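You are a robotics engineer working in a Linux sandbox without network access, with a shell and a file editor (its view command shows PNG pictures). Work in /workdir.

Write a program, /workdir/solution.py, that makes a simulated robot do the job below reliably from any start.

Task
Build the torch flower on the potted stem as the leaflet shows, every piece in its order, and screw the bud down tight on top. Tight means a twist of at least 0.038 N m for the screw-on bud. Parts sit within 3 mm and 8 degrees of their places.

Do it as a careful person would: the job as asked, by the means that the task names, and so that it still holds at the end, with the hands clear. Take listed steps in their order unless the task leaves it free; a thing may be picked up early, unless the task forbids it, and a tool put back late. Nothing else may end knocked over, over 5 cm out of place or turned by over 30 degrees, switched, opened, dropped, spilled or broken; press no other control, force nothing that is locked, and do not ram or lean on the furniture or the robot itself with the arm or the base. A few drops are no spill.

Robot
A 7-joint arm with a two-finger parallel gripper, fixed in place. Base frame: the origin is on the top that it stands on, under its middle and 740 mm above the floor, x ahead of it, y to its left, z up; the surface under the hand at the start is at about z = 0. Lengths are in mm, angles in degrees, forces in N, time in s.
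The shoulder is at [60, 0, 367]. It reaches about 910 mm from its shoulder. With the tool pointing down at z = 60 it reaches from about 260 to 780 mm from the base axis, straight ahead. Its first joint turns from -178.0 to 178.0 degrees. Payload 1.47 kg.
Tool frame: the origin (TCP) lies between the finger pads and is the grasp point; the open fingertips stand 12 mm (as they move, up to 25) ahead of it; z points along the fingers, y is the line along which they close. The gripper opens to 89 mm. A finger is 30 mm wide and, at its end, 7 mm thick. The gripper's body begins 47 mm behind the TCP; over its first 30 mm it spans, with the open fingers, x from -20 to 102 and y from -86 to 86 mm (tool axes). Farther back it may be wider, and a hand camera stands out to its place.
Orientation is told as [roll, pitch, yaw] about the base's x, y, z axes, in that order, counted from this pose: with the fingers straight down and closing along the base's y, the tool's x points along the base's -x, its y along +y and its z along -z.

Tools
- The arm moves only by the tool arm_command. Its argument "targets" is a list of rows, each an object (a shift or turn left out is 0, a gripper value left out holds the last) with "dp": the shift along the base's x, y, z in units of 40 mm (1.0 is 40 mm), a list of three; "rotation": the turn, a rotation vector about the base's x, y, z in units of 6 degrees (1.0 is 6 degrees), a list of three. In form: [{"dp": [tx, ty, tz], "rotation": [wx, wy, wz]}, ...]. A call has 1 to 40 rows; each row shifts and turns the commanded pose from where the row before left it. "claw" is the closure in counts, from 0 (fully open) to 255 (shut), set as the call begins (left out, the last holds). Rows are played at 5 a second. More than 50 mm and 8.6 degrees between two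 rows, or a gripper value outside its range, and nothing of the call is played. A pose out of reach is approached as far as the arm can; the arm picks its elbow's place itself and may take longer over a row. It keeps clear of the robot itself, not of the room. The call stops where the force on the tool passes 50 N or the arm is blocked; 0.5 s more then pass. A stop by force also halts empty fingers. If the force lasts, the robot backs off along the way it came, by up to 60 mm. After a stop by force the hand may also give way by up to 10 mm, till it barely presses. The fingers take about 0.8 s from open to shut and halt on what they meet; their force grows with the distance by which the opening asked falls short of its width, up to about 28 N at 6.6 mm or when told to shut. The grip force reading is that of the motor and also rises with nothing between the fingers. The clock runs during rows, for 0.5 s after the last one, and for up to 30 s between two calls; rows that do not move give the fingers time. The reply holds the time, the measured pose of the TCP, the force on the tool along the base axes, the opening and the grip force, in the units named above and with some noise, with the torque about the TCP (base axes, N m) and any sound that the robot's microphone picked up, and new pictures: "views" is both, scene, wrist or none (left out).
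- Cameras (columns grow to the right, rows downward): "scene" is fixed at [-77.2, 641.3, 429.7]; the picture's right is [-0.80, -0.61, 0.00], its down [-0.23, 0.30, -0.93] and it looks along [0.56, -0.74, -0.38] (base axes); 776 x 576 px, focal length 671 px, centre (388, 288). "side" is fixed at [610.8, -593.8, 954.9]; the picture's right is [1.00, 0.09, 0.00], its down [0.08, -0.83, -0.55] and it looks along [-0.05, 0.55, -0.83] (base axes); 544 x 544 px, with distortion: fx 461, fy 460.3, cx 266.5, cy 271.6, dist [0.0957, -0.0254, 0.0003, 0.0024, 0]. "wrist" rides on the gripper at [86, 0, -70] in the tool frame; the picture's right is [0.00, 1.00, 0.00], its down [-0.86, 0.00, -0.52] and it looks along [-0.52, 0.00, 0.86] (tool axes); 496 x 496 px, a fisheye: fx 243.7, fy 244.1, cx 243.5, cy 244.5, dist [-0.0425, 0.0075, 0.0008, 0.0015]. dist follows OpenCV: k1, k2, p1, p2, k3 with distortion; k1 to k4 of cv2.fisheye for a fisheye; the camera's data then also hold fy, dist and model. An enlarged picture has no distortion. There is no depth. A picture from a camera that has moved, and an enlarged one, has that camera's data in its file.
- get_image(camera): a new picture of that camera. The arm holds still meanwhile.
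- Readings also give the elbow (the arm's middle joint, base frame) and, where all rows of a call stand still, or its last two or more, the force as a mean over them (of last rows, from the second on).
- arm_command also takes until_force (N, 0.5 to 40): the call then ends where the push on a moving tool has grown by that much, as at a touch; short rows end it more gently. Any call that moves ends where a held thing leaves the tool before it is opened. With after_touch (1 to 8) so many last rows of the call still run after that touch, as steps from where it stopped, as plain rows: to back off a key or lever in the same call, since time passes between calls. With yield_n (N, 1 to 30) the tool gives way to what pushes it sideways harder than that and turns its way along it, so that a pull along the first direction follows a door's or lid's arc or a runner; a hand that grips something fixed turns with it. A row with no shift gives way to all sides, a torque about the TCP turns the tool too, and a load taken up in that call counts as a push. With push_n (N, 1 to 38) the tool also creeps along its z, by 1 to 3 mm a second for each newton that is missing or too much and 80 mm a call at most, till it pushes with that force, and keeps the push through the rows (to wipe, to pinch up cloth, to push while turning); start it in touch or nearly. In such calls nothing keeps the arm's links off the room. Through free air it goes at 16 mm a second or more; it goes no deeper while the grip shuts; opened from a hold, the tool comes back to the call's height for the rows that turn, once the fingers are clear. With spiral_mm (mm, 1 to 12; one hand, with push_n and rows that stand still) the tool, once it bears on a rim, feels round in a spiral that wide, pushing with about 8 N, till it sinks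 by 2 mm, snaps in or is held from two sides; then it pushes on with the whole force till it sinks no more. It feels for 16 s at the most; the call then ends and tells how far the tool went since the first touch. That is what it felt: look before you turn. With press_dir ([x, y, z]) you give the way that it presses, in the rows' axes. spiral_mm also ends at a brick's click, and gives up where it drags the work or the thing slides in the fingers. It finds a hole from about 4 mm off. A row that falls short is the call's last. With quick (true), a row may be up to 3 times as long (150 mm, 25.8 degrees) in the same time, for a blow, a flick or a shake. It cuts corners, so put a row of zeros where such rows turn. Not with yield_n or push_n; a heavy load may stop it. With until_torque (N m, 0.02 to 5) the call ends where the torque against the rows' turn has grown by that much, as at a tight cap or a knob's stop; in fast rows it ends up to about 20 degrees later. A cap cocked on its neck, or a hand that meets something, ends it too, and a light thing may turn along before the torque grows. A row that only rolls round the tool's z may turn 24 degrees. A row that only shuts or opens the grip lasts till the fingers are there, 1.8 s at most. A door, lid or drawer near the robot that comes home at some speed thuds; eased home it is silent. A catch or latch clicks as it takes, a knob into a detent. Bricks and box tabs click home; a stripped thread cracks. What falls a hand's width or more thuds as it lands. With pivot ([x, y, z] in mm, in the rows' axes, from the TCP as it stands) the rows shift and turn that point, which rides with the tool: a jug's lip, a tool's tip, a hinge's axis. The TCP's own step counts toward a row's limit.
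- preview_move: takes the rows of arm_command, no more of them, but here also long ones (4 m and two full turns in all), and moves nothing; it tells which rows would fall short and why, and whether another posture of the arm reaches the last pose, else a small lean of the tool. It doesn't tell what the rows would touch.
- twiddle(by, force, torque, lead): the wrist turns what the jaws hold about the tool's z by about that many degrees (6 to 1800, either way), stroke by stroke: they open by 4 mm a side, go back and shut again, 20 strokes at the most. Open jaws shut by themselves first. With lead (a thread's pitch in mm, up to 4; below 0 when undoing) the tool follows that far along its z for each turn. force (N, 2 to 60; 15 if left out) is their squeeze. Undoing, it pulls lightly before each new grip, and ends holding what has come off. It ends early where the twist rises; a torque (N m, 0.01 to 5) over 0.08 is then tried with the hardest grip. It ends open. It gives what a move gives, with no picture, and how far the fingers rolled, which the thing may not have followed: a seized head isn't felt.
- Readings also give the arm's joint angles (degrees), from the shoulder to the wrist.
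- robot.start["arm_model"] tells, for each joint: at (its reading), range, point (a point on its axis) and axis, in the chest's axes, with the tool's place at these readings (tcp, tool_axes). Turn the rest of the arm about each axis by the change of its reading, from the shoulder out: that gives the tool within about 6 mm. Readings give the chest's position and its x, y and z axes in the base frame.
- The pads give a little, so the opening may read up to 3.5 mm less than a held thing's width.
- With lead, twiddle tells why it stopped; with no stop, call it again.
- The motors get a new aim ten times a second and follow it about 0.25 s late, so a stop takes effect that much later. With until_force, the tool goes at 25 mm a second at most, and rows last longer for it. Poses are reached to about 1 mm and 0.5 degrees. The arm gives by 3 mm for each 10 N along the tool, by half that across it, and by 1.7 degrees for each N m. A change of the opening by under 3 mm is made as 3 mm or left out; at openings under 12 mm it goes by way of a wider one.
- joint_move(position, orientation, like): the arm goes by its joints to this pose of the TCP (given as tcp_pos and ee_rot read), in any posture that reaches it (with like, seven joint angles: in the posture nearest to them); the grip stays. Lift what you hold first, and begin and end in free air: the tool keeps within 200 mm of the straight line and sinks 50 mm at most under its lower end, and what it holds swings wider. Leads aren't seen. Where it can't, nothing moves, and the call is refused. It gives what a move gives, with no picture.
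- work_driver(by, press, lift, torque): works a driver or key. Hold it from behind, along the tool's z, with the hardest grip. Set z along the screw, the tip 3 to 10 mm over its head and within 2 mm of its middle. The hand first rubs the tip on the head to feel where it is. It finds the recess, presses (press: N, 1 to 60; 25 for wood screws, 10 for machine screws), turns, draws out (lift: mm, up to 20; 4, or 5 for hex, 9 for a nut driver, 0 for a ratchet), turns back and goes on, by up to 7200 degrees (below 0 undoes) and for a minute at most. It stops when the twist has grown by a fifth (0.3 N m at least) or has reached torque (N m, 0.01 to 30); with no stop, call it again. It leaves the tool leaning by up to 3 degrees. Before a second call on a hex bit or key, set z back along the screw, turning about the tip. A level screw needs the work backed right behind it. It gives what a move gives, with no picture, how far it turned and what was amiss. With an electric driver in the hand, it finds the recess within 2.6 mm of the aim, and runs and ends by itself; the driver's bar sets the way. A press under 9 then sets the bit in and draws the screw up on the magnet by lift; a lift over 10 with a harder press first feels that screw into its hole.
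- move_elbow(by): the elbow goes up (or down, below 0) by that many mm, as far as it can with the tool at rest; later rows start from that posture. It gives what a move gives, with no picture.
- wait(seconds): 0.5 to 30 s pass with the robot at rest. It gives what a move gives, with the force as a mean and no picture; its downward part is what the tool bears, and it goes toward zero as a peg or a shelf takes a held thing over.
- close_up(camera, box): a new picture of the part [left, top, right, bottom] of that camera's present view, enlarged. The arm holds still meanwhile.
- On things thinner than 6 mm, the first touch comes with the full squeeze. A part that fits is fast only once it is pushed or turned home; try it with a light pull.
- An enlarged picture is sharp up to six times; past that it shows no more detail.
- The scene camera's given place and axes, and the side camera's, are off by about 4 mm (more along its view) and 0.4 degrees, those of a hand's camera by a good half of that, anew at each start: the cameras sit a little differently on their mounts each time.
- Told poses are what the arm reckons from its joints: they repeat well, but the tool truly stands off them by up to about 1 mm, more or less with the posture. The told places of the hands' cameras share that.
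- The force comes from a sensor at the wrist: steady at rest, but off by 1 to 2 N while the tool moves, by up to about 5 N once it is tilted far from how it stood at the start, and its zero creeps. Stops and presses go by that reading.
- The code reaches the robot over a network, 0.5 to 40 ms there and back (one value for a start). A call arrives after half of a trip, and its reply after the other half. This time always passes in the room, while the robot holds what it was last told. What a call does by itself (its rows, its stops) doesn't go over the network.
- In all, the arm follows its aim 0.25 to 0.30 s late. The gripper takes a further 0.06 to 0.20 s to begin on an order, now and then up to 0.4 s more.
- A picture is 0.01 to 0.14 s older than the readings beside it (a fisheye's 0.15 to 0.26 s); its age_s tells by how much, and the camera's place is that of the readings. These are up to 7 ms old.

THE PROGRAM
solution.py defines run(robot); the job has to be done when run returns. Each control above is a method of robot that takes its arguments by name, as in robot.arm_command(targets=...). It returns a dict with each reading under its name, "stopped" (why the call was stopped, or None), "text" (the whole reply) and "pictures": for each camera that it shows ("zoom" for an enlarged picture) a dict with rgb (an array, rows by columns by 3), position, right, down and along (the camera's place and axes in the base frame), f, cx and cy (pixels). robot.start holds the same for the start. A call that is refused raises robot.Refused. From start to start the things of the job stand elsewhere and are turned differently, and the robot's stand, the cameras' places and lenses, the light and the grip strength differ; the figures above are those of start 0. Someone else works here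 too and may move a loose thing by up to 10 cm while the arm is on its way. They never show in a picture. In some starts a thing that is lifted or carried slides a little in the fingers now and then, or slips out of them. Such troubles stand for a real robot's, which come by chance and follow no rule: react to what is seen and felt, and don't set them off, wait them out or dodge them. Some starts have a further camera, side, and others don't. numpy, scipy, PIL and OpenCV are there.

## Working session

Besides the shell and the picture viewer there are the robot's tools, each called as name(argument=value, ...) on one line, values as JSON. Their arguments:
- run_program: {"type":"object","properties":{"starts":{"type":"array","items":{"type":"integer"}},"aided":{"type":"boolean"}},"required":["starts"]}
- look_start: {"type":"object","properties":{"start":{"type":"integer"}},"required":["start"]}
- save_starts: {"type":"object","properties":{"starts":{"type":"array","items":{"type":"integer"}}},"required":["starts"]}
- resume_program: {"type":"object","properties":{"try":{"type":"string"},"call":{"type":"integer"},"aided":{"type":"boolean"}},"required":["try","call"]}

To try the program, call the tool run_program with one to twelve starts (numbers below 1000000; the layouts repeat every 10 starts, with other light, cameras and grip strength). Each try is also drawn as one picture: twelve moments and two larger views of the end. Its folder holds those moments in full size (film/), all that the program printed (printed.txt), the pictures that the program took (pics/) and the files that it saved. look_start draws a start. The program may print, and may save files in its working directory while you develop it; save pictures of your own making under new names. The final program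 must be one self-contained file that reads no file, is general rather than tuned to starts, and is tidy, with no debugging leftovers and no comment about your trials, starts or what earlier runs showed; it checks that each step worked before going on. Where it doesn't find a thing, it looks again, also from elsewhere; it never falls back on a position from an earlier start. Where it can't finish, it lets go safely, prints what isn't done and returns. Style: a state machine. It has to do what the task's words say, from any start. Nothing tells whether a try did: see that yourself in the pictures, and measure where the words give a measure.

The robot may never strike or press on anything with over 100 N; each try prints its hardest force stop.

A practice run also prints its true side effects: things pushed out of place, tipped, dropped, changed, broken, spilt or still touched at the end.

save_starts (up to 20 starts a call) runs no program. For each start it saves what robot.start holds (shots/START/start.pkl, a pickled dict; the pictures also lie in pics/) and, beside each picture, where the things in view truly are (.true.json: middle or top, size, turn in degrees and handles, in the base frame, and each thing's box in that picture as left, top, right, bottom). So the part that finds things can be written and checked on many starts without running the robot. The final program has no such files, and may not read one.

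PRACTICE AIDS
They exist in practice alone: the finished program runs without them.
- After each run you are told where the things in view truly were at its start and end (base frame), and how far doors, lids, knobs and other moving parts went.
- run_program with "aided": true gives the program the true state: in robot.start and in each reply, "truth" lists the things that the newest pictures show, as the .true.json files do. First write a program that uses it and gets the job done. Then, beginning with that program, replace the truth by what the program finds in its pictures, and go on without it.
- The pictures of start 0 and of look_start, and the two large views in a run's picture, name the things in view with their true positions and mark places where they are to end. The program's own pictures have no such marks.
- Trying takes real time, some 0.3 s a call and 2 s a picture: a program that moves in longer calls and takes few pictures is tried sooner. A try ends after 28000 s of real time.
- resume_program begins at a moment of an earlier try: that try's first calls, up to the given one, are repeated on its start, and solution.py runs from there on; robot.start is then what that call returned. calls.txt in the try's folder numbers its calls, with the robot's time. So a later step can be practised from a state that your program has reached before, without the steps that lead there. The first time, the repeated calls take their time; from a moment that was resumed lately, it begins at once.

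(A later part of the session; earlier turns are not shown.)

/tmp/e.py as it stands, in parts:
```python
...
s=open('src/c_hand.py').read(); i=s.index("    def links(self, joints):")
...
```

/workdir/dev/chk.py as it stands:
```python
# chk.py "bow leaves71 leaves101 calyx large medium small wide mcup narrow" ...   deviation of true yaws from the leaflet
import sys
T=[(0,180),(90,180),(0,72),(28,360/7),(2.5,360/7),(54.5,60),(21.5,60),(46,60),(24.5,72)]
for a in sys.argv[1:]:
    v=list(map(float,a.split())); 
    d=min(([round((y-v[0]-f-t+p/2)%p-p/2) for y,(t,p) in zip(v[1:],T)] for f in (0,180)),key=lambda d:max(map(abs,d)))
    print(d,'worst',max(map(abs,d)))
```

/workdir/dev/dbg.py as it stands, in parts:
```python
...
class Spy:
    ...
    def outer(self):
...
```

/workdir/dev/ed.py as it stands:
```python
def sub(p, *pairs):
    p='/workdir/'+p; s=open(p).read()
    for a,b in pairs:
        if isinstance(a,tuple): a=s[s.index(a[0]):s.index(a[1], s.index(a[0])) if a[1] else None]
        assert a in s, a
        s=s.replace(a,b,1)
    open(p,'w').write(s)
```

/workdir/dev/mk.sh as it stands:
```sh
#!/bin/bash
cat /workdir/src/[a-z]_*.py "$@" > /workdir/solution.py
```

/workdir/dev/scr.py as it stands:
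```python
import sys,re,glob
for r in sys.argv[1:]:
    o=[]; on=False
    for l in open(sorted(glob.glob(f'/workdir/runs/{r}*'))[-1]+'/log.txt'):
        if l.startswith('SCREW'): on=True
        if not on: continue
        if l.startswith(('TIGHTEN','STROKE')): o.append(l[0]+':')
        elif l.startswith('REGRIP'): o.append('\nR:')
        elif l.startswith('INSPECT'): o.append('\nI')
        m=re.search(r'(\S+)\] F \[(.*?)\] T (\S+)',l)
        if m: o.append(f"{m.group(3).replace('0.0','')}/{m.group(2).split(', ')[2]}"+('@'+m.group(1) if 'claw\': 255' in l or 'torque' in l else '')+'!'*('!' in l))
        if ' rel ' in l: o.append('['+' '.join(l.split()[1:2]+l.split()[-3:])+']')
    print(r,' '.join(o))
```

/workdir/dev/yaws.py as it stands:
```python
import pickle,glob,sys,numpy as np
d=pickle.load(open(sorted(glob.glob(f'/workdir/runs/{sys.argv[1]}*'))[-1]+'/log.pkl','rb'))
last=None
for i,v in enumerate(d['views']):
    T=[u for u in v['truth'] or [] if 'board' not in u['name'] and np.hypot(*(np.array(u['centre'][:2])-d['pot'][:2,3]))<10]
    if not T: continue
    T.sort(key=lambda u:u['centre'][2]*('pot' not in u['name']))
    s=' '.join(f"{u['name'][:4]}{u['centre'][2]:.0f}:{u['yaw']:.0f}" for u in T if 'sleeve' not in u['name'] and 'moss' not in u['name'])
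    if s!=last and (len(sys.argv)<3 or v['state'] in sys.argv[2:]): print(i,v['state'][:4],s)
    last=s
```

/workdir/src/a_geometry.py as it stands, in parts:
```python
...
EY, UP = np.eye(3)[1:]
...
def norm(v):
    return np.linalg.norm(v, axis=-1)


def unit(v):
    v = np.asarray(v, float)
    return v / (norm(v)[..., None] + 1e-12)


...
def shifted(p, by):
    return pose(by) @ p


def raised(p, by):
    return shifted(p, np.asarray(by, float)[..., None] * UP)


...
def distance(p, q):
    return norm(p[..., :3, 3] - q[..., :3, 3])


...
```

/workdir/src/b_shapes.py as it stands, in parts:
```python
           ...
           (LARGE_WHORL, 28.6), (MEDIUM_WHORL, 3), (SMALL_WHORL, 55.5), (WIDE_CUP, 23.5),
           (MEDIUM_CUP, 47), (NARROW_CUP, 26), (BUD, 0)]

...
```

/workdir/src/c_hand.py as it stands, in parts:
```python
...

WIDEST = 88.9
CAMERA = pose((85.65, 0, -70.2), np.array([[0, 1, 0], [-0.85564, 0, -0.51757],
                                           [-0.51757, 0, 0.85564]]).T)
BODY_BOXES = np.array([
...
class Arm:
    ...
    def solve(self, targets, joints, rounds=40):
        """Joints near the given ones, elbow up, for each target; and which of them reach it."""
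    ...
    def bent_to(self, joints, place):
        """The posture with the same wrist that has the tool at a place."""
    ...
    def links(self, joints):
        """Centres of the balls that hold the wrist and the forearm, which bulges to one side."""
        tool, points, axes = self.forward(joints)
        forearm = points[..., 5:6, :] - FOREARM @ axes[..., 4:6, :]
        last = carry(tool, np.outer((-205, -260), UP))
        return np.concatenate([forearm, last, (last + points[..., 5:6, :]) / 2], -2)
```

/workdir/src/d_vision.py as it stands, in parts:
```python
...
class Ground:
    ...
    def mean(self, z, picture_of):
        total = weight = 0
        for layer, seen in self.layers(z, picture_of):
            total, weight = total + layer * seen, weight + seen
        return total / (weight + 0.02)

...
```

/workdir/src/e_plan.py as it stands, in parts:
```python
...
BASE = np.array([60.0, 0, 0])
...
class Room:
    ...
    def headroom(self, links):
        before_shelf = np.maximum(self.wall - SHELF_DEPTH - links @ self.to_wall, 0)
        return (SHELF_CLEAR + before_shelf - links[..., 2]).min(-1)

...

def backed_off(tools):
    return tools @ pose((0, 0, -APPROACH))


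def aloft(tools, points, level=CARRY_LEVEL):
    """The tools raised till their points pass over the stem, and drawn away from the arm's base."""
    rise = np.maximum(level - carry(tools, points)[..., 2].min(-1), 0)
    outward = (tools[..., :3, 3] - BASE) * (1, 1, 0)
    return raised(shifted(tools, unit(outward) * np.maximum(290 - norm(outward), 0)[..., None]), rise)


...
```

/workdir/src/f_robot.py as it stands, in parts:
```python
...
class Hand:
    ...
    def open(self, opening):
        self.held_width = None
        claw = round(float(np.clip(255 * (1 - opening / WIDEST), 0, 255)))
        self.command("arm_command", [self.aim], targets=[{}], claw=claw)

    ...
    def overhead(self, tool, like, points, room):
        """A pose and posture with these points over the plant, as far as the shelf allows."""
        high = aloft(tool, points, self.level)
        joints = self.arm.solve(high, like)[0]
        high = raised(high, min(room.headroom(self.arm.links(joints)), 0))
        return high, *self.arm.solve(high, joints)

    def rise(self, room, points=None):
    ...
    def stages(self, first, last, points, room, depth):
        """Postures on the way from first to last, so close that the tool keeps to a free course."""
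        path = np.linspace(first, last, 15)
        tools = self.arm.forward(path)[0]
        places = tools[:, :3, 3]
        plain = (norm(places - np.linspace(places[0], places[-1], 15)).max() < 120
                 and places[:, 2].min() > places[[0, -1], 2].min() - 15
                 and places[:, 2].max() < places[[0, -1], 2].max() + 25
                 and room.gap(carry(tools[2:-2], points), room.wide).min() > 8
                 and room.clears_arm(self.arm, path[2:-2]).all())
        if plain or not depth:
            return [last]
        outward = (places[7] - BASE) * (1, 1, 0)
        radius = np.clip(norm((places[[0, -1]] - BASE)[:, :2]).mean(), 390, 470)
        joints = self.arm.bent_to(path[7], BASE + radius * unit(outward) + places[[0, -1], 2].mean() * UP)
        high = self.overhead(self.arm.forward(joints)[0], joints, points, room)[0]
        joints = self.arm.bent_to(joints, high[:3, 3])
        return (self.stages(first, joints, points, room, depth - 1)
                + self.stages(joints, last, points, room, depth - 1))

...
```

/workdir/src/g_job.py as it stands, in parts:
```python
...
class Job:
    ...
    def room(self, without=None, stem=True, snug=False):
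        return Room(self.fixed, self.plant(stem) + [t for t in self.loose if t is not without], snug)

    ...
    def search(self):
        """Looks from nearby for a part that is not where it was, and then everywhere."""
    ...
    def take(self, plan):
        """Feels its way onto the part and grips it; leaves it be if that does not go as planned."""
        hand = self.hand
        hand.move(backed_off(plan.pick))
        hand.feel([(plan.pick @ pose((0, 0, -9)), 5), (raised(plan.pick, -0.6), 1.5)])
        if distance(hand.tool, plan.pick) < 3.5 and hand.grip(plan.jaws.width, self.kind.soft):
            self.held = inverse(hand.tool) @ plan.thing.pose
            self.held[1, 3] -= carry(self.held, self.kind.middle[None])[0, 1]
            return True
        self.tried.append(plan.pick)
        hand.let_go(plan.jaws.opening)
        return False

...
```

```bash
cd /workdir && python - <<'E'
exec(open('dev/ed.py').read())
sub('src/f_robot.py',('''        """A pose and posture with these points over the plant, as far as the shelf allows."""
        high = aloft(tool, points, self.level)
        joints = self.arm.solve(high, like)[0]
        high = raised(high, min(room.headroom(self.arm.links(joints)), 0))
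        return high, *self.arm.solve(high, joints)
''','''        """A pose and posture with these points over the plant, as far as reach and shelf allow."""
        high = aloft(tool, points, self.level)
        highs = shifted(high, np.outer((0, -15, -30, -50, -75), outward(high)))
        joints, reached = self.arm.solve(highs, like)
        i = (reached & (joints[:, 3] > LEAST_BEND)).argmax()
        high = raised(highs[i], min(room.headroom(self.arm.links(joints[i])), 0))
        return high, *self.arm.solve(high, joints[i])
'''),
('''        outward = (places[7] - BASE) * (1, 1, 0)
        radius = np.clip(norm((places[[0, -1]] - BASE)[:, :2]).mean(), 390, 470)
        joints = self.arm.bent_to(path[7], BASE + radius * unit(outward) + places[[0, -1], 2].mean() * UP)
''','''        radius = np.clip(norm((places[[0, -1]] - BASE)[:, :2]).mean(), 390, 470)
        halfway = BASE + radius * outward(tools[7]) + places[[0, -1], 2].mean() * UP
        joints = self.arm.bent_to(path[7], halfway)
'''))
sub('src/e_plan.py',('''    outward = (tools[..., :3, 3] - BASE) * (1, 1, 0)
    return raised(shifted(tools, unit(outward) * np.maximum(290 - norm(outward), 0)[..., None]), rise)
''','''    cramped = np.maximum(290 - norm(tools[..., :2, 3] - BASE[:2]), 0)
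    return raised(shifted(tools, cramped[..., None] * outward(tools)), rise)
'''),
('''def backed_off(tools):''','''def outward(tools):
    return unit((tools[..., :3, 3] - BASE) * (1, 1, 0))


def backed_off(tools):'''))
sub('src/c_hand.py',('''WIDEST = 88.9
''','''WIDEST = 88.9
LEAST_BEND = math.radians(32)  # with a straighter elbow the arm falls short of its aim
'''))
sub('src/g_job.py',("distance(hand.tool, plan.pick) < 3.5 and","distance(hand.tool, plan.pick) < 4.5 and"))
E
grep -h "out of reach" runs/03*/log.txt | cut -c1-250; grep -h -o -E "\[-?[0-9]+(, -?[0-9]+){6}\]" runs/03*/log.txt | tr -d '[],' | awk '{print $4}' | sort -n | head -20 | tr '\n' ' '; python dev/lg.py 034_start82 '^CHOOSE 8' '^CHOOSE 9' | cut -c1-220; python dev/scr.py 034_start80 | tail -5
```

```text
   c458 618s arm_c {'targets': 7} [724.7, -316.0, 285.6] F [-0.8, -0.1, 0.2] T -0.04 w 15.6 [-28, 66, 3, 24, 4, 83, -43] out of reach, approached as far as the arm can: row 7 (row 7: the arm is stretched; short by 12.0 mm and 0.0 degrees)
   c460 621s arm_c {'targets': 3} [734.6, -319.9, 234.9] F [-0.7, 0.1, 0.1] T -0.04 w 15.6 [-28, 72, 4, 21, 3, 80, -44] out of reach, approached as far as the arm can: row 2 (row 2: the arm is stretched; short by 31.0 mm and 0.0 degrees)
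   c467 646s arm_c {'targets': 6} [727.0, -321.0, 270.2] F [-0.8, -0.2, 0.0] T -0.02 w 0.0 [-29, 68, 6, 21, 1, 83, -43] out of reach, approached as far as the arm can: row 6 (row 6: the arm is stretched; short by 18.0 mm and 0.0 degrees)
21 21 21 22 24 31 32 34 35 35 36 37 38 39 39 40 40 40 41 41 
CHOOSE 8 medium whorl
  plan cost 7.4 lean 30 wtilt 30 contact 4.9 drop 0 brush 0.8 width 16 pick [583.1,418.0,52.8] |REACH
  fit#208 medium whorl 0.98 moved [-0.3,-0.7,0.3] 0.1deg err[-4.3,-2.1,-1.5] tilt 0.1/0 yawerr 0.6 |PICK |CARRY
   c391 548s arm_c {7} [581.7,417.4,297.5] F [-0.5,-1.3,0.1] T -0.06 w 0.0 ! row 7: the held thing left the tool
  !EXC Slipped() |SEARCH
  found medium whorl 0.99 [575.3,418.6,31.4] err[-3.7,-1.4,-1.6] tilt 19.6/19 yawerr 2.2 0.7s
CHOOSE 8 medium whorl
  plan cost 7.0 lean 30 wtilt 14 contact 5.3 drop 0 brush 0.9 width 16 pick [570.0,414.8,59.1] |REACH
  fit#212 medium whorl 0.99 moved [-0.2,-0.3,-0.7] 0.6deg err[-4.0,-1.7,-2.3] tilt 19.1/19 yawerr 2.3 |PICK |CARRY
  fit#213 medium whorl 0.99 moved [0.4,1.8,0.5] 3.5deg err[-0.3,-3.8,-0.4] tilt 1.7/1 yawerr 0.6
  fit#214 stem 0.91 moved [0.6,0.5,-0.2] 0.0deg err[-0.2,-0.5] |THREAD
   c424 596s arm_c {14,uf3.5} [389.6,283.1,260.2] F [-0.3,1.4,0.9] T 0.04 w 16.0 ! row 12: force
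   c427 599s arm_c {5,uf3.5} [389.5,283.1,260.3] F [-0.6,1.4,0.9] T 0.06 w 16.0 ! row 4: force |RELEASE |INSPECT
  fit#215 medium whorl 0.97 moved [-0.3,-0.2,-0.1] 0.1deg err[-1.5,-3.8,0.4] tilt 0.1/0 yawerr 0.3
R: -1/-0.1 -1/-0.1 -2/-0.2 -1/-0.3 -1/-0.3 -3/0.1@276.1 -1/2.4 [2125 -134.0 rel 235.0] T: -2/4.3 -2/4.3 -4/4.3 -5/4.3 -4/4.4 /4.5 1/3.6 2/4.3 
R: -2/-0.3 -3/0.1 -3/0.1 -4/0.2 -3/0.0 /0.4@274.0 -2/2.7 [2153 -134.0 rel 209.0] T: -4/7.7 /7.1 4/7.5 -3/6.8 /7.0 -2/6.8 5/6.6 5/6.2 
R: -2/-0.2 -1/0.1 -1/0.3 -1/0.2 -2/0.0 1/0.1@271.8 -1/2.5 [2168 -139.0 rel 199.0] T: -1/7.6 1/6.6 4/6.0 4/5.6 7/6.1 3/5.5 3/6.3 -2/7.0 
R: -3/-0.2 -3/-0.1 -3/-0.1 -3/-0.2 -3/-0.2 -1/0.3@271.7 -3/2.1 [2186 -157.0 rel 199.0] T: -3/7.2 1/7.6 4/7.7 5/7.0 6/6.7 -2/-0.2 -4/-0.4 
I -3/-0.2 -3/-0.2 -2/-0.1 -2/0.1 -1/0.3 /0.2
```

```bash
cd /workdir && python - <<'E'
exec(open('dev/ed.py').read())
sub('src/f_robot.py',("i = (reached & (joints[:, 3] > LEAST_BEND)).argmax()","i = (reached * np.minimum(joints[:, 3], LEAST_BEND)).argmax()"))
E
cat > dev/tw.py <<'E'
import sys,re,glob,numpy as np,pickle
R=[]
for f in sorted(sum([glob.glob(f'/workdir/runs/{a}*/log.txt') for a in sys.argv[1:]],[])):
    st='';stop=None;S=[]
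    for l in open(f):
        if l[0].isupper():
            st=l.split()[0]
            if st=='TIGHTEN' and stop is not None: S.append(dict(rem=rem,turned=turned,zero=zero,T=[],step=[]))
        if ' rel ' in l:
            w=l.split(); rel=float(w[-1]); turned=float(w[1]); zero=float(w[3]); stop=rel if stop is None else stop; rem=(rel-stop+20)%360-20
        m=re.search(r"'targets': ([24])\} .* T (\S+) w 2",l)
        if st=='TIGHTEN' and m and S: S[-1]['T'].append(float(m.group(2))-S[-1]['zero']); S[-1]['step'].append(int(m.group(1)))
    S=[s for s in S if s['turned']>2000]
    if S: R.append((f.split('/')[-2],S)); print(f.split('/')[-2][4:],' | '.join(f"r{s['rem']:.0f}: "+' '.join(f"{t*100:.0f}" for t in s['T']) for s in S))
pickle.dump(R,open('/tmp/tw.pkl','wb'))
E
python dev/tw.py 028 029 03
```

```text
start61 r47: 1 1 1 1 -0 3 2 | r20: 2 6 6 5 3 2 7 | r3: 5 9 10
start63 r209: 1 -1 1 1 -1 0 1 | r180: 0 1 0 -1 1 0 -1 | r150: -0 -0 -0 1 -0 -0 -0 | r122: 0 1 2 1 0 1 0 | r94: 1 2 1 1 2 0 1 | r66: -1 0 0 -1 -1 -1 -1 | r37: 1 0 1 2 4 3 5 | r13: 4 6 7 3 6 6 20
start64 r64: 1 1 2 0 2 1 0 | r34: 2 1 1 0 0 0 2 | r6: 4 4 4 5 5 5 4 | r-9: 5 4 2 4 2 3 3 | r-11: 4 12
start65 r34: 0 1 2 3 4 4 4 | r13: 3 3 6 4 4 6 7 | r3: 8 18
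start60 r38: 1 1 1 2 4 3 4 | r15: 3 2 4 -1 1 3 5 | r6: 4 -2 14 8
start69 r39: 2 2 2 4 4 6 5 | r16: 5 6 5 8 4 7 14
start76 r36: -0 2 -0 1 2 2 2 | r12: 2 3 2 2 5 3 4 | r3: 2 3 6 6 5 2 3 | r0: 6 10
start78 r33: 1 0 0 -1 -1 4 5 | r11: -5 1 4 7 19
start86 r36: 0 0 2 2 2 4 4 | r10: 1 6 4 3 3 4 -2 | r2: 8 6 8
start87 r42: 1 1 0 2 1 1 3 | r16: 4 5 2 4 4 4 6 | r3: 6 -0 -1 1 5 2 5 | r0: 5 6 3 16
start89 r37: 0 1 0 -1 3 -2 -1 | r13: 7 6 4 6 6 9
start80 r36: -1 -3 -4 -3 1 2 3 | r10: 3 7 0 3 1 8 8 | r0: 2 5 5 8 4 4 -1 | r0: 4 7 8 9
start81 r39: 1 1 0 3 3 2 -1 | r16: 4 4 5 5 4 6 2 | r2: 10 6 4 12
start82 r34: 1 3 3 3 4 3 6 | r15: 5 6 4 7 5 5 5 | r-1: 11 11
start83 r38: 2 1 1 4 4 3 4 | r17: 4 4 6 4 6 2 4 | r1: 10 11
```

```bash
cd /workdir && python dev/yaws.py 034_start81 inspect adjust | sed -n '6,16p' | cut -c1-170; grep STACK runs/034*/log.txt | sed 's/[a-z ]*petal//g; s/whorl//g' | cut -c18-260; python dev/lg.py 034_start81 '^THREAD 9' '^CHOOSE 10' c | grep -v -E "joint" | cut -c1-200
```

```text
153 insp weig118:-27 ribb57:96 leaf71:96 leaf101:7 caly128:-121 larg142:-132 medi157:-156
178 insp weig118:-27 ribb57:96 leaf71:96 leaf101:7 caly128:-120 larg142:-131 medi157:-153 smal176:36
180 adju weig118:-27 ribb57:96 leaf71:96 leaf101:7 caly128:-120 larg142:-131 medi157:-153 smal176:27
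181 adju weig118:-27 ribb57:96 leaf71:96 leaf101:7 caly128:-120 larg142:-131 medi157:-153 smal176:33
188 insp weig118:-27 ribb57:96 leaf71:96 leaf101:7 caly128:-120 larg142:-131 medi157:-153 smal176:33 wide196:59
194 insp weig118:-27 ribb57:96 leaf71:96 leaf101:7 caly128:-120 larg142:-131 medi157:-153 smal176:33 wide196:59 medi212:141
200 insp weig118:-27 ribb57:96 leaf71:96 leaf101:7 caly128:-120 larg142:-131 medi157:-153 smal176:33 wide196:59 medi212:140 narr227:49
206 insp weig118:-27 ribb57:97 leaf71:97 leaf101:8 caly128:-120 larg142:-131 medi157:-153 smal176:33 wide196:59 medi212:140 narr227:49 scre260:-77
230 insp weig118:-35 ribb57:89 leaf71:89 leaf101:0 caly128:-128 larg142:-139 medi157:-161 smal176:25 wide196:51 medi212:132 narr227:41 scre254:-85
log.txt:STACK [('ribbon bow', 0.0), ('leaf pair', -0.5), ('leaf pair', 0.3), ('calyx', -0.7), ('large ', -0.5), ('medium ', -0.2), ('small ', -0.3), (' cup', -0.9), (' cup', -3.1), (' cup', -2.0)]
log.txt:STACK [('ribbon bow', 0.0), ('leaf pair', 0.7), ('leaf pair', -0.3), ('calyx', -1.6), ('large ', -0.5), ('medium ', 1.4), ('small ', 0.7), (' cup', -0.7), (' cup', -3.1), (' cup', -1.5)]
log.txt:STACK [('ribbon bow', 0.0), ('leaf pair', 1.1), ('leaf pair', 2.3), ('calyx', 0.2), ('large ', -0.0), ('medium ', 0.1), ('small ', 0.2), (' cup', -0.8), (' cup', -2.0), (' cup', -0.9)]
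log.txt:STACK [('ribbon bow', 0.0), ('leaf pair', -0.9), ('leaf pair', -0.4), ('calyx', -2.5), ('large ', 0.5), ('medium ', 0.6), ('small ', -0.2), (' cup', -1.5), (' cup', -1.8), (' cup', -1.9)]
 |THREAD
   c536 733s arm_c {2} [446.1,-70.8,296.9] F [-0.7,-0.1,0.0] T -0.07 w 15.2
   c537 734s arm_c {2} [445.8,-70.7,277.0] F [-0.6,0.0,-0.1] T -0.07 w 15.2
   c538 737s arm_c {14,uf3.5} [445.7,-70.6,254.7] F [-0.8,0.2,0.0] T -0.09 w 15.2
   c539 741s arm_c {15,uf5} [445.4,-70.6,199.2] F [-0.9,-0.1,0.1] T -0.13 w 15.2 |RELEASE
   c540 742s arm_c {1,claw: 183} [445.4,-70.7,199.4] F [-1.1,-0.1,1.0] T -0.12 w 25.2
   c541 743s arm_c {4} [448.5,-102.9,231.0] F [-0.8,-0.4,0.0] T -0.1 w 25.2 |INSPECT
   c542 744s arm_c {2} [448.3,-103.4,289.8] F [-0.7,0.0,-0.1] T -0.08 w 25.2
   c543 746s arm_c {1,claw: 0} [448.5,-103.6,289.8] F [-0.8,0.1,0.0] T -0.1 w 88.4
   c545 750s arm_c {3} [411.9,-113.5,289.5] F [-0.6,-0.2,0.0] T -0.03 w 88.4
   c547 752s arm_c {5} [429.6,-5.1,289.7] F [-0.6,-0.5,-0.1] T -0.02 w 88.8
  fit#301 small whorl 0.93 moved [-0.4,0.4,-1.2] 3.2deg err[-0.5,-0.5,-1.2] tilt 0.1/0 yawerr 0.5 |ADJUST
   c549 754s arm_c {1,claw: 183} [429.5,-5.4,289.5] F [-0.6,-0.6,0.0] T -0.01 w 24.8
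   c551 759s arm_c {4} [445.2,-64.8,246.4] F [-0.8,-0.2,0.2] T -0.05 w 24.8
   c552 760s arm_c {1} [445.2,-64.9,246.7] F [-0.7,-0.2,0.3] T -0.04 w 24.8
   c553 763s arm_c {15,uf4.0} [444.4,-57.7,202.1] F [-0.4,0.0,0.2] T -0.03 w 24.8
   c554 764s arm_c {1,claw: 255} [444.3,-57.7,202.1] F [-0.4,0.1,0.3] T -0.03 w 14.8
   c555 765s wait {seconds: 0.5} [444.3,-57.7,202.1] F [-0.5,0.0,0.2] T -0.03 w 14.8
  fit#302 small whorl 0.90 moved [-0.2,0.2,-0.3] 9.1deg err[-0.4,-0.4,-0.3] tilt 1.7/1 yawerr 0.6
   c557 767s arm_c {4,uf6} [444.3,-57.7,202.0] F [-0.6,0.0,0.1] T -0.04 w 14.8
  fit#303 small whorl 0.91 moved [0.1,-0.0,-0.3] 0.5deg err[-0.8,-0.2,-0.5] tilt 1.3/1 yawerr 0.2
  plan cost 8.4 lean 10 wtilt 10 contact 3.8 drop 0 brush 0.7 width 16 pick [444.2,-58.0,202.0] |RELEASE
   c559 768s arm_c {1,claw: 183} [444.3,-57.7,202.0] F [-0.6,0.0,0.0] T -0.04 w 25.2
   c560 769s arm_c {4} [445.5,-65.4,246.6] F [-0.6,-0.1,0.0] T -0.04 w 25.2 |INSPECT
   c561 770s arm_c {2} [445.3,-65.1,289.3] F [-0.8,-0.2,0.0] T -0.04 w 25.2
   c562 772s arm_c {1,claw: 0} [445.7,-65.3,289.5] F [-0.7,0.1,0.2] T -0.05 w 88.8
   c564 776s arm_c {3} [411.5,-114.4,290.0] F [-0.4,-0.5,0.0] T -0.02 w 88.8
   c566 778s arm_c {5} [429.5,-5.6,290.1] F [-0.8,0.2,0.5] T -0.04 w 88.8
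  fit#304 small whorl 0.93 moved [-0.0,0.8,-1.3] 0.7deg err[-1.2,-0.1,-1.2] tilt 0.1/0 yawerr 1.0
```

```bash
cd /workdir && sed -i 's/(MEDIUM_CUP, 47)/(MEDIUM_CUP, 48)/' src/b_shapes.py && bash dev/mk.sh dev/dbg.py
```

```text
(no output)
```

run_program(starts=[84,85,88,91], aided=true)

```text
start 84: the program ran to its end; ended at 1150 s after 880 calls; force stops 0; side effects: none; picture: runs/035_start84/film.png
truly, at the start (base frame, mm): weighted stem pot middle [393.0, 348.0, 118.0], turned 89.0 degrees; moss disc middle [46.0, 238.0, 23.0], turned 0.0 degrees; ribbon bow middle [209.0, 182.0, 15.0], turned 61.0 degrees; leaf pair middle [129.0, 497.0, 11.0], turned -147.0 degrees; stem sleeve middle [256.0, 472.0, 8.0], turned 85.0 degrees; leaf pair middle [-30.0, 438.0, 11.0], turned 108.0 degrees; stem sleeve middle [210.0, 316.0, 26.0], turned -58.0 degrees; calyx middle [128.0, 308.0, 24.0], turned 0.0 degrees; large whorl middle [726.0, 418.0, 26.0], turned 0.0 degrees; medium whorl middle [536.0, 424.0, 26.0], turned 91.0 degrees; small whorl middle [735.0, 285.0, 29.0], turned 0.0 degrees; wide petal cup middle [642.0, 319.0, 35.0], turned -179.0 degrees; medium petal cup middle [582.0, 240.0, 35.0], turned 25.0 degrees; narrow petal cup middle [670.0, 166.0, 17.0], turned 175.0 degrees; screw-on bud middle [253.0, 284.0, 13.0], turned 51.0 degrees; greenery board middle [105.0, 338.0, 13.0], turned 0.0 degrees
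truly, at the end (base frame, mm): weighted stem pot middle [397.0, 350.0, 118.0], turned 70.0 degrees; moss disc middle [397.0, 351.0, 46.0], turned -89.0 degrees; ribbon bow middle [394.0, 350.0, 57.0], turned 91.0 degrees; leaf pair middle [397.0, 350.0, 71.0], turned -87.0 degrees; stem sleeve middle [397.0, 350.0, 85.0], turned 11.0 degrees; leaf pair middle [397.0, 349.0, 101.0], turned -177.0 degrees; stem sleeve middle [396.0, 350.0, 114.0], turned 138.0 degrees; calyx middle [396.0, 348.0, 128.0], turned -126.0 degrees; large whorl middle [398.0, 346.0, 142.0], turned -87.0 degrees; medium whorl middle [397.0, 352.0, 157.0], turned 93.0 degrees; small whorl middle [397.0, 349.0, 176.0], turned 25.0 degrees; wide petal cup middle [397.0, 349.0, 196.0], turned 55.0 degrees; medium petal cup middle [397.0, 349.0, 212.0], turned -107.0 degrees; narrow petal cup middle [397.0, 350.0, 227.0], turned 104.0 degrees; screw-on bud middle [397.0, 350.0, 254.0], turned 18.0 degrees; greenery board middle [105.0, 338.0, 13.0], turned 0.0 degrees
0:survey choose reach pick carry thread release inspect; 12:choose reach pick carry thread release inspect adjust release inspect; 13:choose reach pick carry thread release inspect screw regrip stroke regrip stroke regrip stroke regrip stroke regrip stroke regrip stroke regrip stroke regrip stroke regrip stroke regrip stroke regrip tighten regrip tighten regrip tighten inspect finish

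start 85: the program ran to its end; ended at 1198 s after 907 calls; force stops 0; side effects: none; picture: runs/035_start85/film.png
truly, at the start (base frame, mm): weighted stem pot middle [421.0, 270.0, 118.0], turned 21.0 degrees; moss disc middle [80.0, 236.0, 23.0], turned -4.0 degrees; ribbon bow middle [75.0, 314.0, 24.0], turned -4.0 degrees; leaf pair middle [137.0, 448.0, 26.0], turned -11.0 degrees; stem sleeve middle [-25.0, 421.0, 8.0], turned 116.0 degrees; leaf pair middle [237.0, 174.0, 12.0], turned -3.0 degrees; stem sleeve middle [275.0, 325.0, 8.0], turned 107.0 degrees; calyx middle [169.0, 368.0, 24.0], turned -32.0 degrees; large whorl middle [726.0, 418.0, 26.0], turned 0.0 degrees; medium whorl middle [586.0, 423.0, 26.0], turned 0.0 degrees; small whorl middle [735.0, 285.0, 29.0], turned 0.0 degrees; wide petal cup middle [570.0, 272.0, 35.0], turned -70.0 degrees; medium petal cup middle [583.0, 150.0, 17.0], turned -173.0 degrees; narrow petal cup middle [770.0, 204.0, 35.0], turned 67.0 degrees; screw-on bud middle [273.0, 516.0, 12.0], turned -107.0 degrees; greenery board middle [146.0, 331.0, 13.0], turned -4.0 degrees
truly, at the end (base frame, mm): weighted stem pot middle [422.0, 272.0, 118.0], turned 16.0 degrees; moss disc middle [422.0, 273.0, 46.0], turned -65.0 degrees; ribbon bow middle [423.0, 275.0, 57.0], turned -25.0 degrees; leaf pair middle [422.0, 272.0, 71.0], turned 156.0 degrees; stem sleeve middle [422.0, 272.0, 85.0], turned 169.0 degrees; leaf pair middle [422.0, 272.0, 101.0], turned -113.0 degrees; stem sleeve middle [422.0, 273.0, 114.0], turned 14.0 degrees; calyx middle [422.0, 275.0, 128.0], turned 120.0 degrees; large whorl middle [421.0, 269.0, 142.0], turned -98.0 degrees; medium whorl middle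 [419.0, 273.0, 157.0], turned -174.0 degrees; small whorl middle [422.0, 273.0, 176.0], turned 32.0 degrees; wide petal cup middle [422.0, 272.0, 196.0], turned 118.0 degrees; medium petal cup middle [422.0, 272.0, 212.0], turned -39.0 degrees; narrow petal cup middle [421.0, 273.0, 227.0], turned 143.0 degrees; screw-on bud middle [422.0, 272.0, 254.0], turned -146.0 degrees; greenery board middle [146.0, 331.0, 13.0], turned -4.0 degrees
0:survey choose reach pick carry thread release inspect; 11:choose reach pick carry thread release inspect adjust release inspect; 13:choose reach pick carry thread set_down survey choose reach pick carry thread release inspect screw regrip stroke regrip stroke regrip stroke regrip stroke regrip stroke regrip stroke regrip stroke regrip stroke regrip stroke regrip stroke regrip tighten regrip tighten regrip tighten inspect finish

start 88: the program ran to its end; ended at 1126 s after 802 calls; force stops 0; side effects: none; picture: runs/035_start88/film.png
truly, at the start (base frame, mm): weighted stem pot middle [417.0, 282.0, 118.0], turned 7.0 degrees; moss disc middle [55.0, 235.0, 23.0], turned 0.0 degrees; ribbon bow middle [257.0, 329.0, 14.0], turned -37.0 degrees; leaf pair middle [75.0, 440.0, 26.0], turned 0.0 degrees; stem sleeve middle [189.0, 417.0, 26.0], turned 148.0 degrees; leaf pair middle [75.0, 375.0, 26.0], turned 0.0 degrees; stem sleeve middle [258.0, 239.0, 8.0], turned 101.0 degrees; calyx middle [137.0, 305.0, 24.0], turned 0.0 degrees; large whorl middle [726.0, 418.0, 26.0], turned 0.0 degrees; medium whorl middle [509.0, 405.0, 18.0], turned 7.0 degrees; small whorl middle [735.0, 285.0, 29.0], turned 0.0 degrees; wide petal cup middle [625.0, 310.0, 35.0], turned 0.0 degrees; medium petal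 cup middle [575.0, 234.0, 35.0], turned -81.0 degrees; narrow petal cup middle [717.0, 165.0, 16.0], turned -8.0 degrees; screw-on bud middle [267.0, 414.0, 12.0], turned -123.0 degrees; greenery board middle [115.0, 335.0, 13.0], turned 0.0 degrees
truly, at the end (base frame, mm): weighted stem pot middle [419.0, 287.0, 118.0], turned -8.0 degrees; moss disc middle [418.0, 287.0, 46.0], turned -88.0 degrees; ribbon bow middle [417.0, 286.0, 57.0], turned 134.0 degrees; leaf pair middle [419.0, 287.0, 71.0], turned -46.0 degrees; stem sleeve middle [419.0, 287.0, 85.0], turned -179.0 degrees; leaf pair middle [419.0, 287.0, 101.0], turned 46.0 degrees; stem sleeve middle [419.0, 287.0, 114.0], turned -74.0 degrees; calyx middle [421.0, 286.0, 128.0], turned -12.0 degrees; large whorl middle [418.0, 283.0, 142.0], turned -95.0 degrees; medium whorl middle [419.0, 289.0, 157.0], turned 86.0 degrees; small whorl middle [419.0, 287.0, 176.0], turned 8.0 degrees; wide petal cup middle [418.0, 287.0, 196.0], turned 35.0 degrees; medium petal cup middle [419.0, 287.0, 212.0], turned -120.0 degrees; narrow petal cup middle [419.0, 286.0, 227.0], turned -60.0 degrees; screw-on bud middle [419.0, 287.0, 254.0], turned 124.0 degrees; greenery board middle [115.0, 335.0, 13.0], turned 0.0 degrees
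0:survey choose reach pick carry thread release inspect; 10:choose reach pick carry thread release inspect adjust release inspect; 11:choose reach pick carry thread release inspect adjust release inspect; 13:choose reach pick carry thread release inspect screw regrip stroke regrip stroke regrip stroke regrip stroke regrip stroke regrip stroke regrip stroke regrip stroke regrip stroke tighten regrip stroke regrip stroke regrip tighten regrip tighten regrip tighten inspect finish

start 91: the program ran to its end; ended at 1217 s after 888 calls; force stops 0; side effects: none; picture: runs/035_start91/film.png
truly, at the start (base frame, mm): weighted stem pot middle [445.0, -64.0, 118.0], turned -27.0 degrees; moss disc middle [165.0, 133.0, 23.0], turned -45.0 degrees; ribbon bow middle [304.0, 283.0, 24.0], turned -95.0 degrees; leaf pair middle [245.0, -24.0, 11.0], turned -36.0 degrees; stem sleeve middle [382.0, 78.0, 6.0], turned -135.0 degrees; leaf pair middle [277.0, 218.0, 26.0], turned -45.0 degrees; stem sleeve middle [439.0, 195.0, 26.0], turned -95.0 degrees; calyx middle [272.0, 124.0, 24.0], turned -45.0 degrees; large whorl middle [809.0, -218.0, 26.0], turned -45.0 degrees; medium whorl middle [713.0, -115.0, 26.0], turned -45.0 degrees; small whorl middle [721.0, -318.0, 29.0], turned -45.0 degrees; wide petal cup middle [645.0, -262.0, 35.0], turned -154.0 degrees; medium petal cup middle [569.0, -223.0, 35.0], turned -45.0 degrees; narrow petal cup middle [593.0, -372.0, 17.0], turned -119.0 degrees; screw-on bud middle [467.0, 142.0, 14.0], turned -22.0 degrees; greenery board middle [278.0, 161.0, 13.0], turned -45.0 degrees
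truly, at the end (base frame, mm): weighted stem pot middle [450.0, -66.0, 118.0], turned -49.0 degrees; moss disc middle [451.0, -66.0, 46.0], turned -96.0 degrees; ribbon bow middle [448.0, -64.0, 57.0], turned 62.0 degrees; leaf pair middle [451.0, -65.0, 101.0], turned -27.0 degrees; stem sleeve middle [450.0, -65.0, 114.0], turned 156.0 degrees; leaf pair middle [450.0, -66.0, 71.0], turned -118.0 degrees; stem sleeve middle [451.0, -66.0, 85.0], turned -16.0 degrees; calyx middle [451.0, -67.0, 128.0], turned -82.0 degrees; large whorl middle [453.0, -63.0, 142.0], turned 39.0 degrees; medium whorl middle [453.0, -67.0, 157.0], turned -38.0 degrees; small whorl middle [451.0, -65.0, 176.0], turned -3.0 degrees; wide petal cup middle [450.0, -65.0, 196.0], turned 143.0 degrees; medium petal cup middle [450.0, -65.0, 212.0], turned 106.0 degrees; narrow petal cup middle [450.0, -66.0, 227.0], turned -132.0 degrees; screw-on bud middle [450.0, -66.0, 254.0], turned -90.0 degrees; greenery board middle [277.0, 162.0, 13.0], turned -45.0 degrees
0:survey choose reach pick carry thread release inspect; 2:choose reach pick carry thread release inspect adjust release inspect; 4:choose reach pick carry thread release inspect adjust release inspect; 5:choose reach pick search choose reach pick carry thread release inspect; 6:choose reach pick carry thread release inspect adjust release inspect; 8:choose reach pick SLIPPED search choose reach pick carry thread release inspect; 13:choose reach pick carry thread release inspect screw regrip stroke regrip stroke tighten regrip stroke regrip stroke regrip stroke regrip stroke regrip stroke regrip stroke regrip stroke regrip stroke regrip stroke regrip tighten regrip tighten regrip tighten regrip tighten inspect finish
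```

```bash
cd /workdir && python dev/chk.py "91 -87 -177 -126 -87 93 25 55 -107 104" "-25 156 -113 120 -98 -174 32 118 -39 143" "134 -46 46 -12 -95 86 8 35 -120 -60" "62 -118 -27 -82 39 -38 -3 143 106 -132"; python dev/tw.py 035; grep -E "leant|blocked|out of reach" runs/035*/log.txt | cut -c1-250; python dev/lg.py 035_start85 '^CHOOSE 13' '^SURVEY 13' c | grep -v joint | cut -c1-200;  python dev/lg.py 035_start91 '^CHOOSE 5' '^CARRY 5' | cut -c1-200; python dev/lg.py 035_start91 '^CHOOSE 8' '^SEARCH 8' c | cut -c1-200
```

```text
[2, 2, -1, 0, 0, 0, 2, -4, -12] worst 12
[1, 2, 1, 2, 3, 2, 2, 0, 0] worst 3
[0, 2, -2, 0, 1, 0, 0, 0, -2] worst 2
[0, 1, 0, 0, 0, 0, 0, -2, -2] worst 2
start84 r33: -1 0 1 1 4 3 5 | r12: 3 5 3 4 3 5 4 | r0: 9 7 3 7 1 13
start85 r38: -0 0 2 4 4 4 5 | r15: 5 4 4 5 7 5 6 | r0: 9 7 9
start88 r35: -0 0 2 2 2 4 4 | r10: 2 3 3 5 3 7 8 | r0: 11 9
start91 r36: -1 1 1 3 2 2 4 | r15: 3 3 4 5 4 2 7 | r2: 6 7 5 5 5 7 7 | r-1: 19 21

CHOOSE 13 screw-on bud
  plan cost 4.5 lean 80 wtilt 18 contact 17.2 drop 0 brush 0.0 width 26.4 pick [275.6,518.9,33.5] |REACH
   c550 764s arm_c {1,claw: 145} [368.1,299.8,289.4] F [0.3,0.1,-0.3] T 0.0 w 38.0
   c554 770s arm_c {9} [288.9,521.1,76.5] F [0.1,0.1,-0.6] T 0.0 w 38.0
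  fit#204 screw-on bud 1.00 moved [0.2,-1.4,-0.0] 0.7deg err[1.2,-0.8,-0.5] tilt 96.5/97 |PICK
   c556 771s arm_c {1} [289.7,519.8,76.6] F [-0.6,0.4,-0.4] T 0.02 w 38.0
   c557 774s arm_c {15,uf4.0} [275.5,517.7,33.3] F [-0.3,0.2,-0.3] T 0.02 w 38.0
   c558 775s arm_c {1,claw: 255} [275.5,517.7,33.2] F [-0.3,0.0,-0.4] T 0.01 w 24.0
   c559 777s arm_c {5,uf12} [275.0,517.3,47.0] F [-0.1,0.2,-0.8] T 0.01 w 24.0 |CARRY
   c560 779s arm_c {8} [274.9,517.3,297.0] F [0.0,0.2,-0.9] T 0.01 w 24.0
   c565 788s arm_c {3} [471.5,313.4,297.3] F [-0.6,1.2,-1.3] T 0.14 w 24.0
  fit#205 screw-on bud 0.98 moved [0.5,-0.3,-0.1] 1.6deg err[0.3,-0.3,0.4] tilt 19.0/19
   c568 789s arm_c {5} [483.9,192.0,312.7] F [-1.1,0.9,-0.8] T 0.09 w 23.6
  fit#206 stem 0.76 moved [0.7,0.1,-0.4] 0.0deg err[1.5,0.9] |THREAD
   c570 791s arm_c {3} [442.1,266.1,310.4] F [-0.8,1.7,-1.9] T 0.22 w 23.6
   c571 792s arm_c {3} [442.1,265.6,269.7] F [-0.6,1.1,-1.7] T 0.14 w 23.6
   c572 794s arm_c {8,uf3.5} [442.8,266.2,264.4] F [-1.2,1.4,-0.9] T 0.17 w 23.6 ! row 6: force
   c573 795s arm_c {2} [442.8,266.1,269.8] F [-0.7,1.4,-1.7] T 0.18 w 23.6
  fit#207 screw-on bud 0.98 moved [0.1,0.0,-0.0] 0.3deg err[0.9,-0.3,0.5] tilt 0.4/0
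   c575 796s arm_c {2} [443.5,265.0,269.3] F [-0.7,1.4,-1.7] T 0.18 w 23.6
   c576 798s arm_c {8,uf3.5} [443.4,264.9,264.3] F [-0.8,1.5,-1.0] T 0.19 w 23.6 ! row 6: force
   c577 798s arm_c {2} [443.4,264.8,270.1] F [-0.6,1.3,-1.8] T 0.16 w 23.6
  fit#208 screw-on bud 0.98 moved [0.0,-0.0,0.0] 0.3deg err[0.5,0.1,0.9] tilt 0.5/0
   c579 800s arm_c {2} [440.5,265.6,269.7] F [-0.5,1.5,-1.8] T 0.2 w 23.6
   c580 801s arm_c {8,uf3.5} [441.0,265.7,263.9] F [-0.4,1.3,-1.6] T 0.19 w 23.6 ! row 7: force
   c581 802s arm_c {2} [440.7,265.7,269.5] F [-0.7,1.4,-1.6] T 0.17 w 23.6
  fit#209 screw-on bud 0.98 moved [0.0,0.0,0.0] 0.3deg err[1.3,0.1,0.3] tilt 0.3/0
   c583 803s arm_c {2} [445.0,265.2,269.4] F [-0.6,1.4,-1.8] T 0.17 w 23.6
   c584 805s arm_c {8,uf3.5} [445.5,264.9,264.5] F [-0.8,1.4,-0.8] T 0.21 w 23.6 ! row 6: force
   c585 806s arm_c {2} [445.5,265.1,269.7] F [-0.6,1.2,-1.7] T 0.15 w 23.6
  fit#210 screw-on bud 0.98 moved [0.0,-0.0,-0.0] 0.3deg err[0.8,-0.5,0.4] tilt 0.2/0
   c587 807s arm_c {2} [442.5,263.5,269.0] F [-0.6,1.5,-1.9] T 0.2 w 23.6
   c588 809s arm_c {8,uf3.5} [442.6,263.8,264.5] F [-1.0,1.4,-1.1] T 0.19 w 23.6 ! row 6: force
   c589 810s arm_c {2} [442.6,263.6,269.5] F [-0.4,1.4,-1.8] T 0.18 w 23.6
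  fit#211 screw-on bud 0.98 moved [-0.0,-0.0,0.0] 0.4deg err[0.7,-0.1,0.6] tilt 0.3/0
   c591 811s arm_c {2} [439.6,268.2,269.1] F [-0.7,1.2,-1.8] T 0.15 w 23.6
   c592 813s arm_c {8,uf3.5} [439.8,268.1,264.2] F [-0.5,1.2,-0.6] T 0.17 w 23.6 ! row 6: force
   c593 814s arm_c {2} [439.8,268.0,269.4] F [-0.6,1.4,-1.7] T 0.18 w 23.6
  fit#212 screw-on bud 0.98 moved [0.0,0.0,0.0] 0.4deg err[0.9,-0.7,0.4] tilt 0.3/0
   c595 815s arm_c {2} [445.3,267.6,269.4] F [-0.8,1.7,-1.7] T 0.22 w 23.6
   c596 816s arm_c {8,uf3.5} [445.0,267.7,264.4] F [-0.8,1.2,-0.5] T 0.16 w 23.6 ! row 6: force
   c597 817s arm_c {2} [445.1,267.7,269.6] F [-0.8,1.3,-1.9] T 0.16 w 23.6
  fit#213 screw-on bud 0.98 moved [-0.0,-0.0,0.0] 0.4deg err[1.3,-0.2,0.5] tilt 0.4/0
   c599 818s arm_c {2} [438.9,265.9,269.4] F [-0.3,1.2,-1.6] T 0.16 w 23.6
   c600 820s arm_c {8,uf3.5} [438.8,265.8,264.4] F [-0.8,1.4,-0.8] T 0.18 w 23.6 ! row 6: force
   c601 821s arm_c {2} [438.7,265.9,269.6] F [-0.5,1.4,-1.7] T 0.19 w 23.6
  fit#214 screw-on bud 0.98 moved [0.0,0.0,-0.0] 0.4deg err[1.1,-0.0,0.8] tilt 0.3/0
   c603 822s arm_c {2} [440.4,264.3,269.4] F [-0.6,1.6,-1.6] T 0.2 w 23.6
   c604 824s arm_c {8,uf3.5} [440.7,264.2,264.4] F [-0.7,1.5,-0.9] T 0.18 w 23.6 ! row 6: force
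   c605 825s arm_c {2} [440.5,264.1,269.3] F [-0.6,1.4,-1.8] T 0.18 w 23.6
  fit#215 screw-on bud 0.98 moved [-0.0,-0.0,0.0] 0.4deg err[0.8,-0.7,0.2] tilt 0.4/0
   c607 826s arm_c {2} [444.7,263.0,269.2] F [-0.7,1.4,-1.6] T 0.17 w 23.6
   c608 827s arm_c {8,uf3.5} [445.2,263.6,264.6] F [-0.3,1.6,-0.8] T 0.22 w 23.6 ! row 6: force
   c609 828s arm_c {2} [445.2,263.5,268.9] F [-0.5,1.6,-1.5] T 0.2 w 23.6
  fit#216 screw-on bud 0.98 moved [0.0,0.0,-0.0] 0.5deg err[1.1,-0.0,0.7] tilt 0.4/0
   c611 829s arm_c {2} [442.4,268.8,269.8] F [-0.6,1.1,-1.8] T 0.14 w 23.6
   c612 831s arm_c {8,uf3.5} [442.2,268.5,264.5] F [-0.8,1.2,-1.0] T 0.16 w 23.6 ! row 6: force
   c613 832s arm_c {2} [442.4,268.9,269.5] F [-0.6,1.1,-1.5] T 0.14 w 23.6
  fit#217 screw-on bud 0.98 moved [0.0,0.0,0.0] 0.5deg err[0.6,0.0,0.6] tilt 0.4/0
   c615 833s arm_c {2} [443.7,262.6,269.5] F [-0.5,2.0,-1.5] T 0.27 w 23.6
   c616 835s arm_c {8,uf3.5} [443.5,261.7,264.5] F [-0.7,1.6,-1.1] T 0.2 w 23.6 ! row 6: force
   c617 836s arm_c {2} [443.5,261.8,268.9] F [-0.9,1.5,-1.9] T 0.19 w 23.6
  fit#218 screw-on bud 0.98 moved [-0.0,-0.0,-0.0] 0.5deg err[0.5,-0.1,1.0] tilt 0.5/0 |SET_DOWN
   c619 837s arm_c {2} [443.1,262.2,307.5] F [-0.5,1.8,-1.7] T 0.24 w 23.6
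   c624 846s arm_c {8} [289.7,519.5,100.9] F [-0.3,0.3,-0.2] T 0.01 w 23.6
   c625 848s arm_c {9,uf4.0} [274.8,518.0,58.8] F [0.0,0.1,-0.4] T 0.01 w 23.6
   c626 852s arm_c {14,uf4.0} [275.1,518.3,32.9] F [-0.3,0.5,0.0] T 0.02 w 23.6
   c627 853s arm_c {1,claw: 145} [275.1,518.2,32.9] F [-0.2,0.3,-0.1] T 0.01 w 38.4
   c628 854s arm_c {4} [289.4,520.0,75.3] F [-0.1,0.4,-0.5] T 0.02 w 38.4

CHOOSE 5 stem sleeve
  plan cost 6.1 lean 90 wtilt 0 contact 10.4 drop 0 brush 0.0 width 13.7 pick [388.9,70.1,27.6] |REACH
  fit#284 stem sleeve 1.00 moved [-0.9,-0.6,-0.2] 0.2deg err[13.2,27.3,-1.2] tilt 90.1/88 |PICK |SEARCH
  found stem sleeve 1.00 [345.9,10.6,3.3] err[-1.1,-0.4,-2.7] tilt 90.0/90  0.3s
CHOOSE 5 stem sleeve
  plan cost 7.1 lean 90 wtilt 1 contact 16.0 drop 0 brush 0.0 width 13.7 pick [346.3,10.5,26.9] |REACH
  fit#287 stem sleeve 1.00 moved [-0.4,-0.6,0.6] 0.1deg err[-1.4,-1.0,-2.1] tilt 90.0/90 |PICK

CHOOSE 8 medium whorl
  plan cost 6.8 lean 30 wtilt 30 contact 5.6 drop 0 brush 0.9 width 16 pick [706.9,-111.6,53.4] |REACH
   c482 636s arm_c {1,claw: 183} [429.5,-5.8,289.7] F [-1.0,-0.4,-0.7] T 0.04 w 24.9
   c483 638s joint {[684.8,-108.7,291.3]} [685.0,-109.0,291.4] F [-1.0,-0.7,-0.9] T 0.08 w 24.9
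   c484 640s arm_c {8} [684.8,-109.4,92.7] F [-1.0,-0.5,-0.7] T 0.06 w 24.9
  fit#333 medium whorl 0.98 moved [-1.3,0.1,-0.4] 0.2deg err[-3.9,3.0,-1.1] tilt 0.2/0 yawerr 0.6 |PICK
   c486 641s arm_c {1} [683.1,-109.4,92.4] F [-1.2,-0.6,-0.7] T 0.07 w 24.9
   c487 644s arm_c {15,uf4.0} [705.8,-112.1,53.7] F [-0.5,-0.5,0.7] T 0.06 w 24.9
   c488 646s arm_c {1,claw: 255} [705.2,-111.9,52.6] F [-1.0,-0.4,-0.1] T 0.07 w 15.9
   c489 647s arm_c {5,uf12} [704.4,-111.6,66.4] F [-1.2,-0.4,-0.9] T 0.06 w 0.0 ! row 5: the held thing left the tool
  !EXC Slipped()
```

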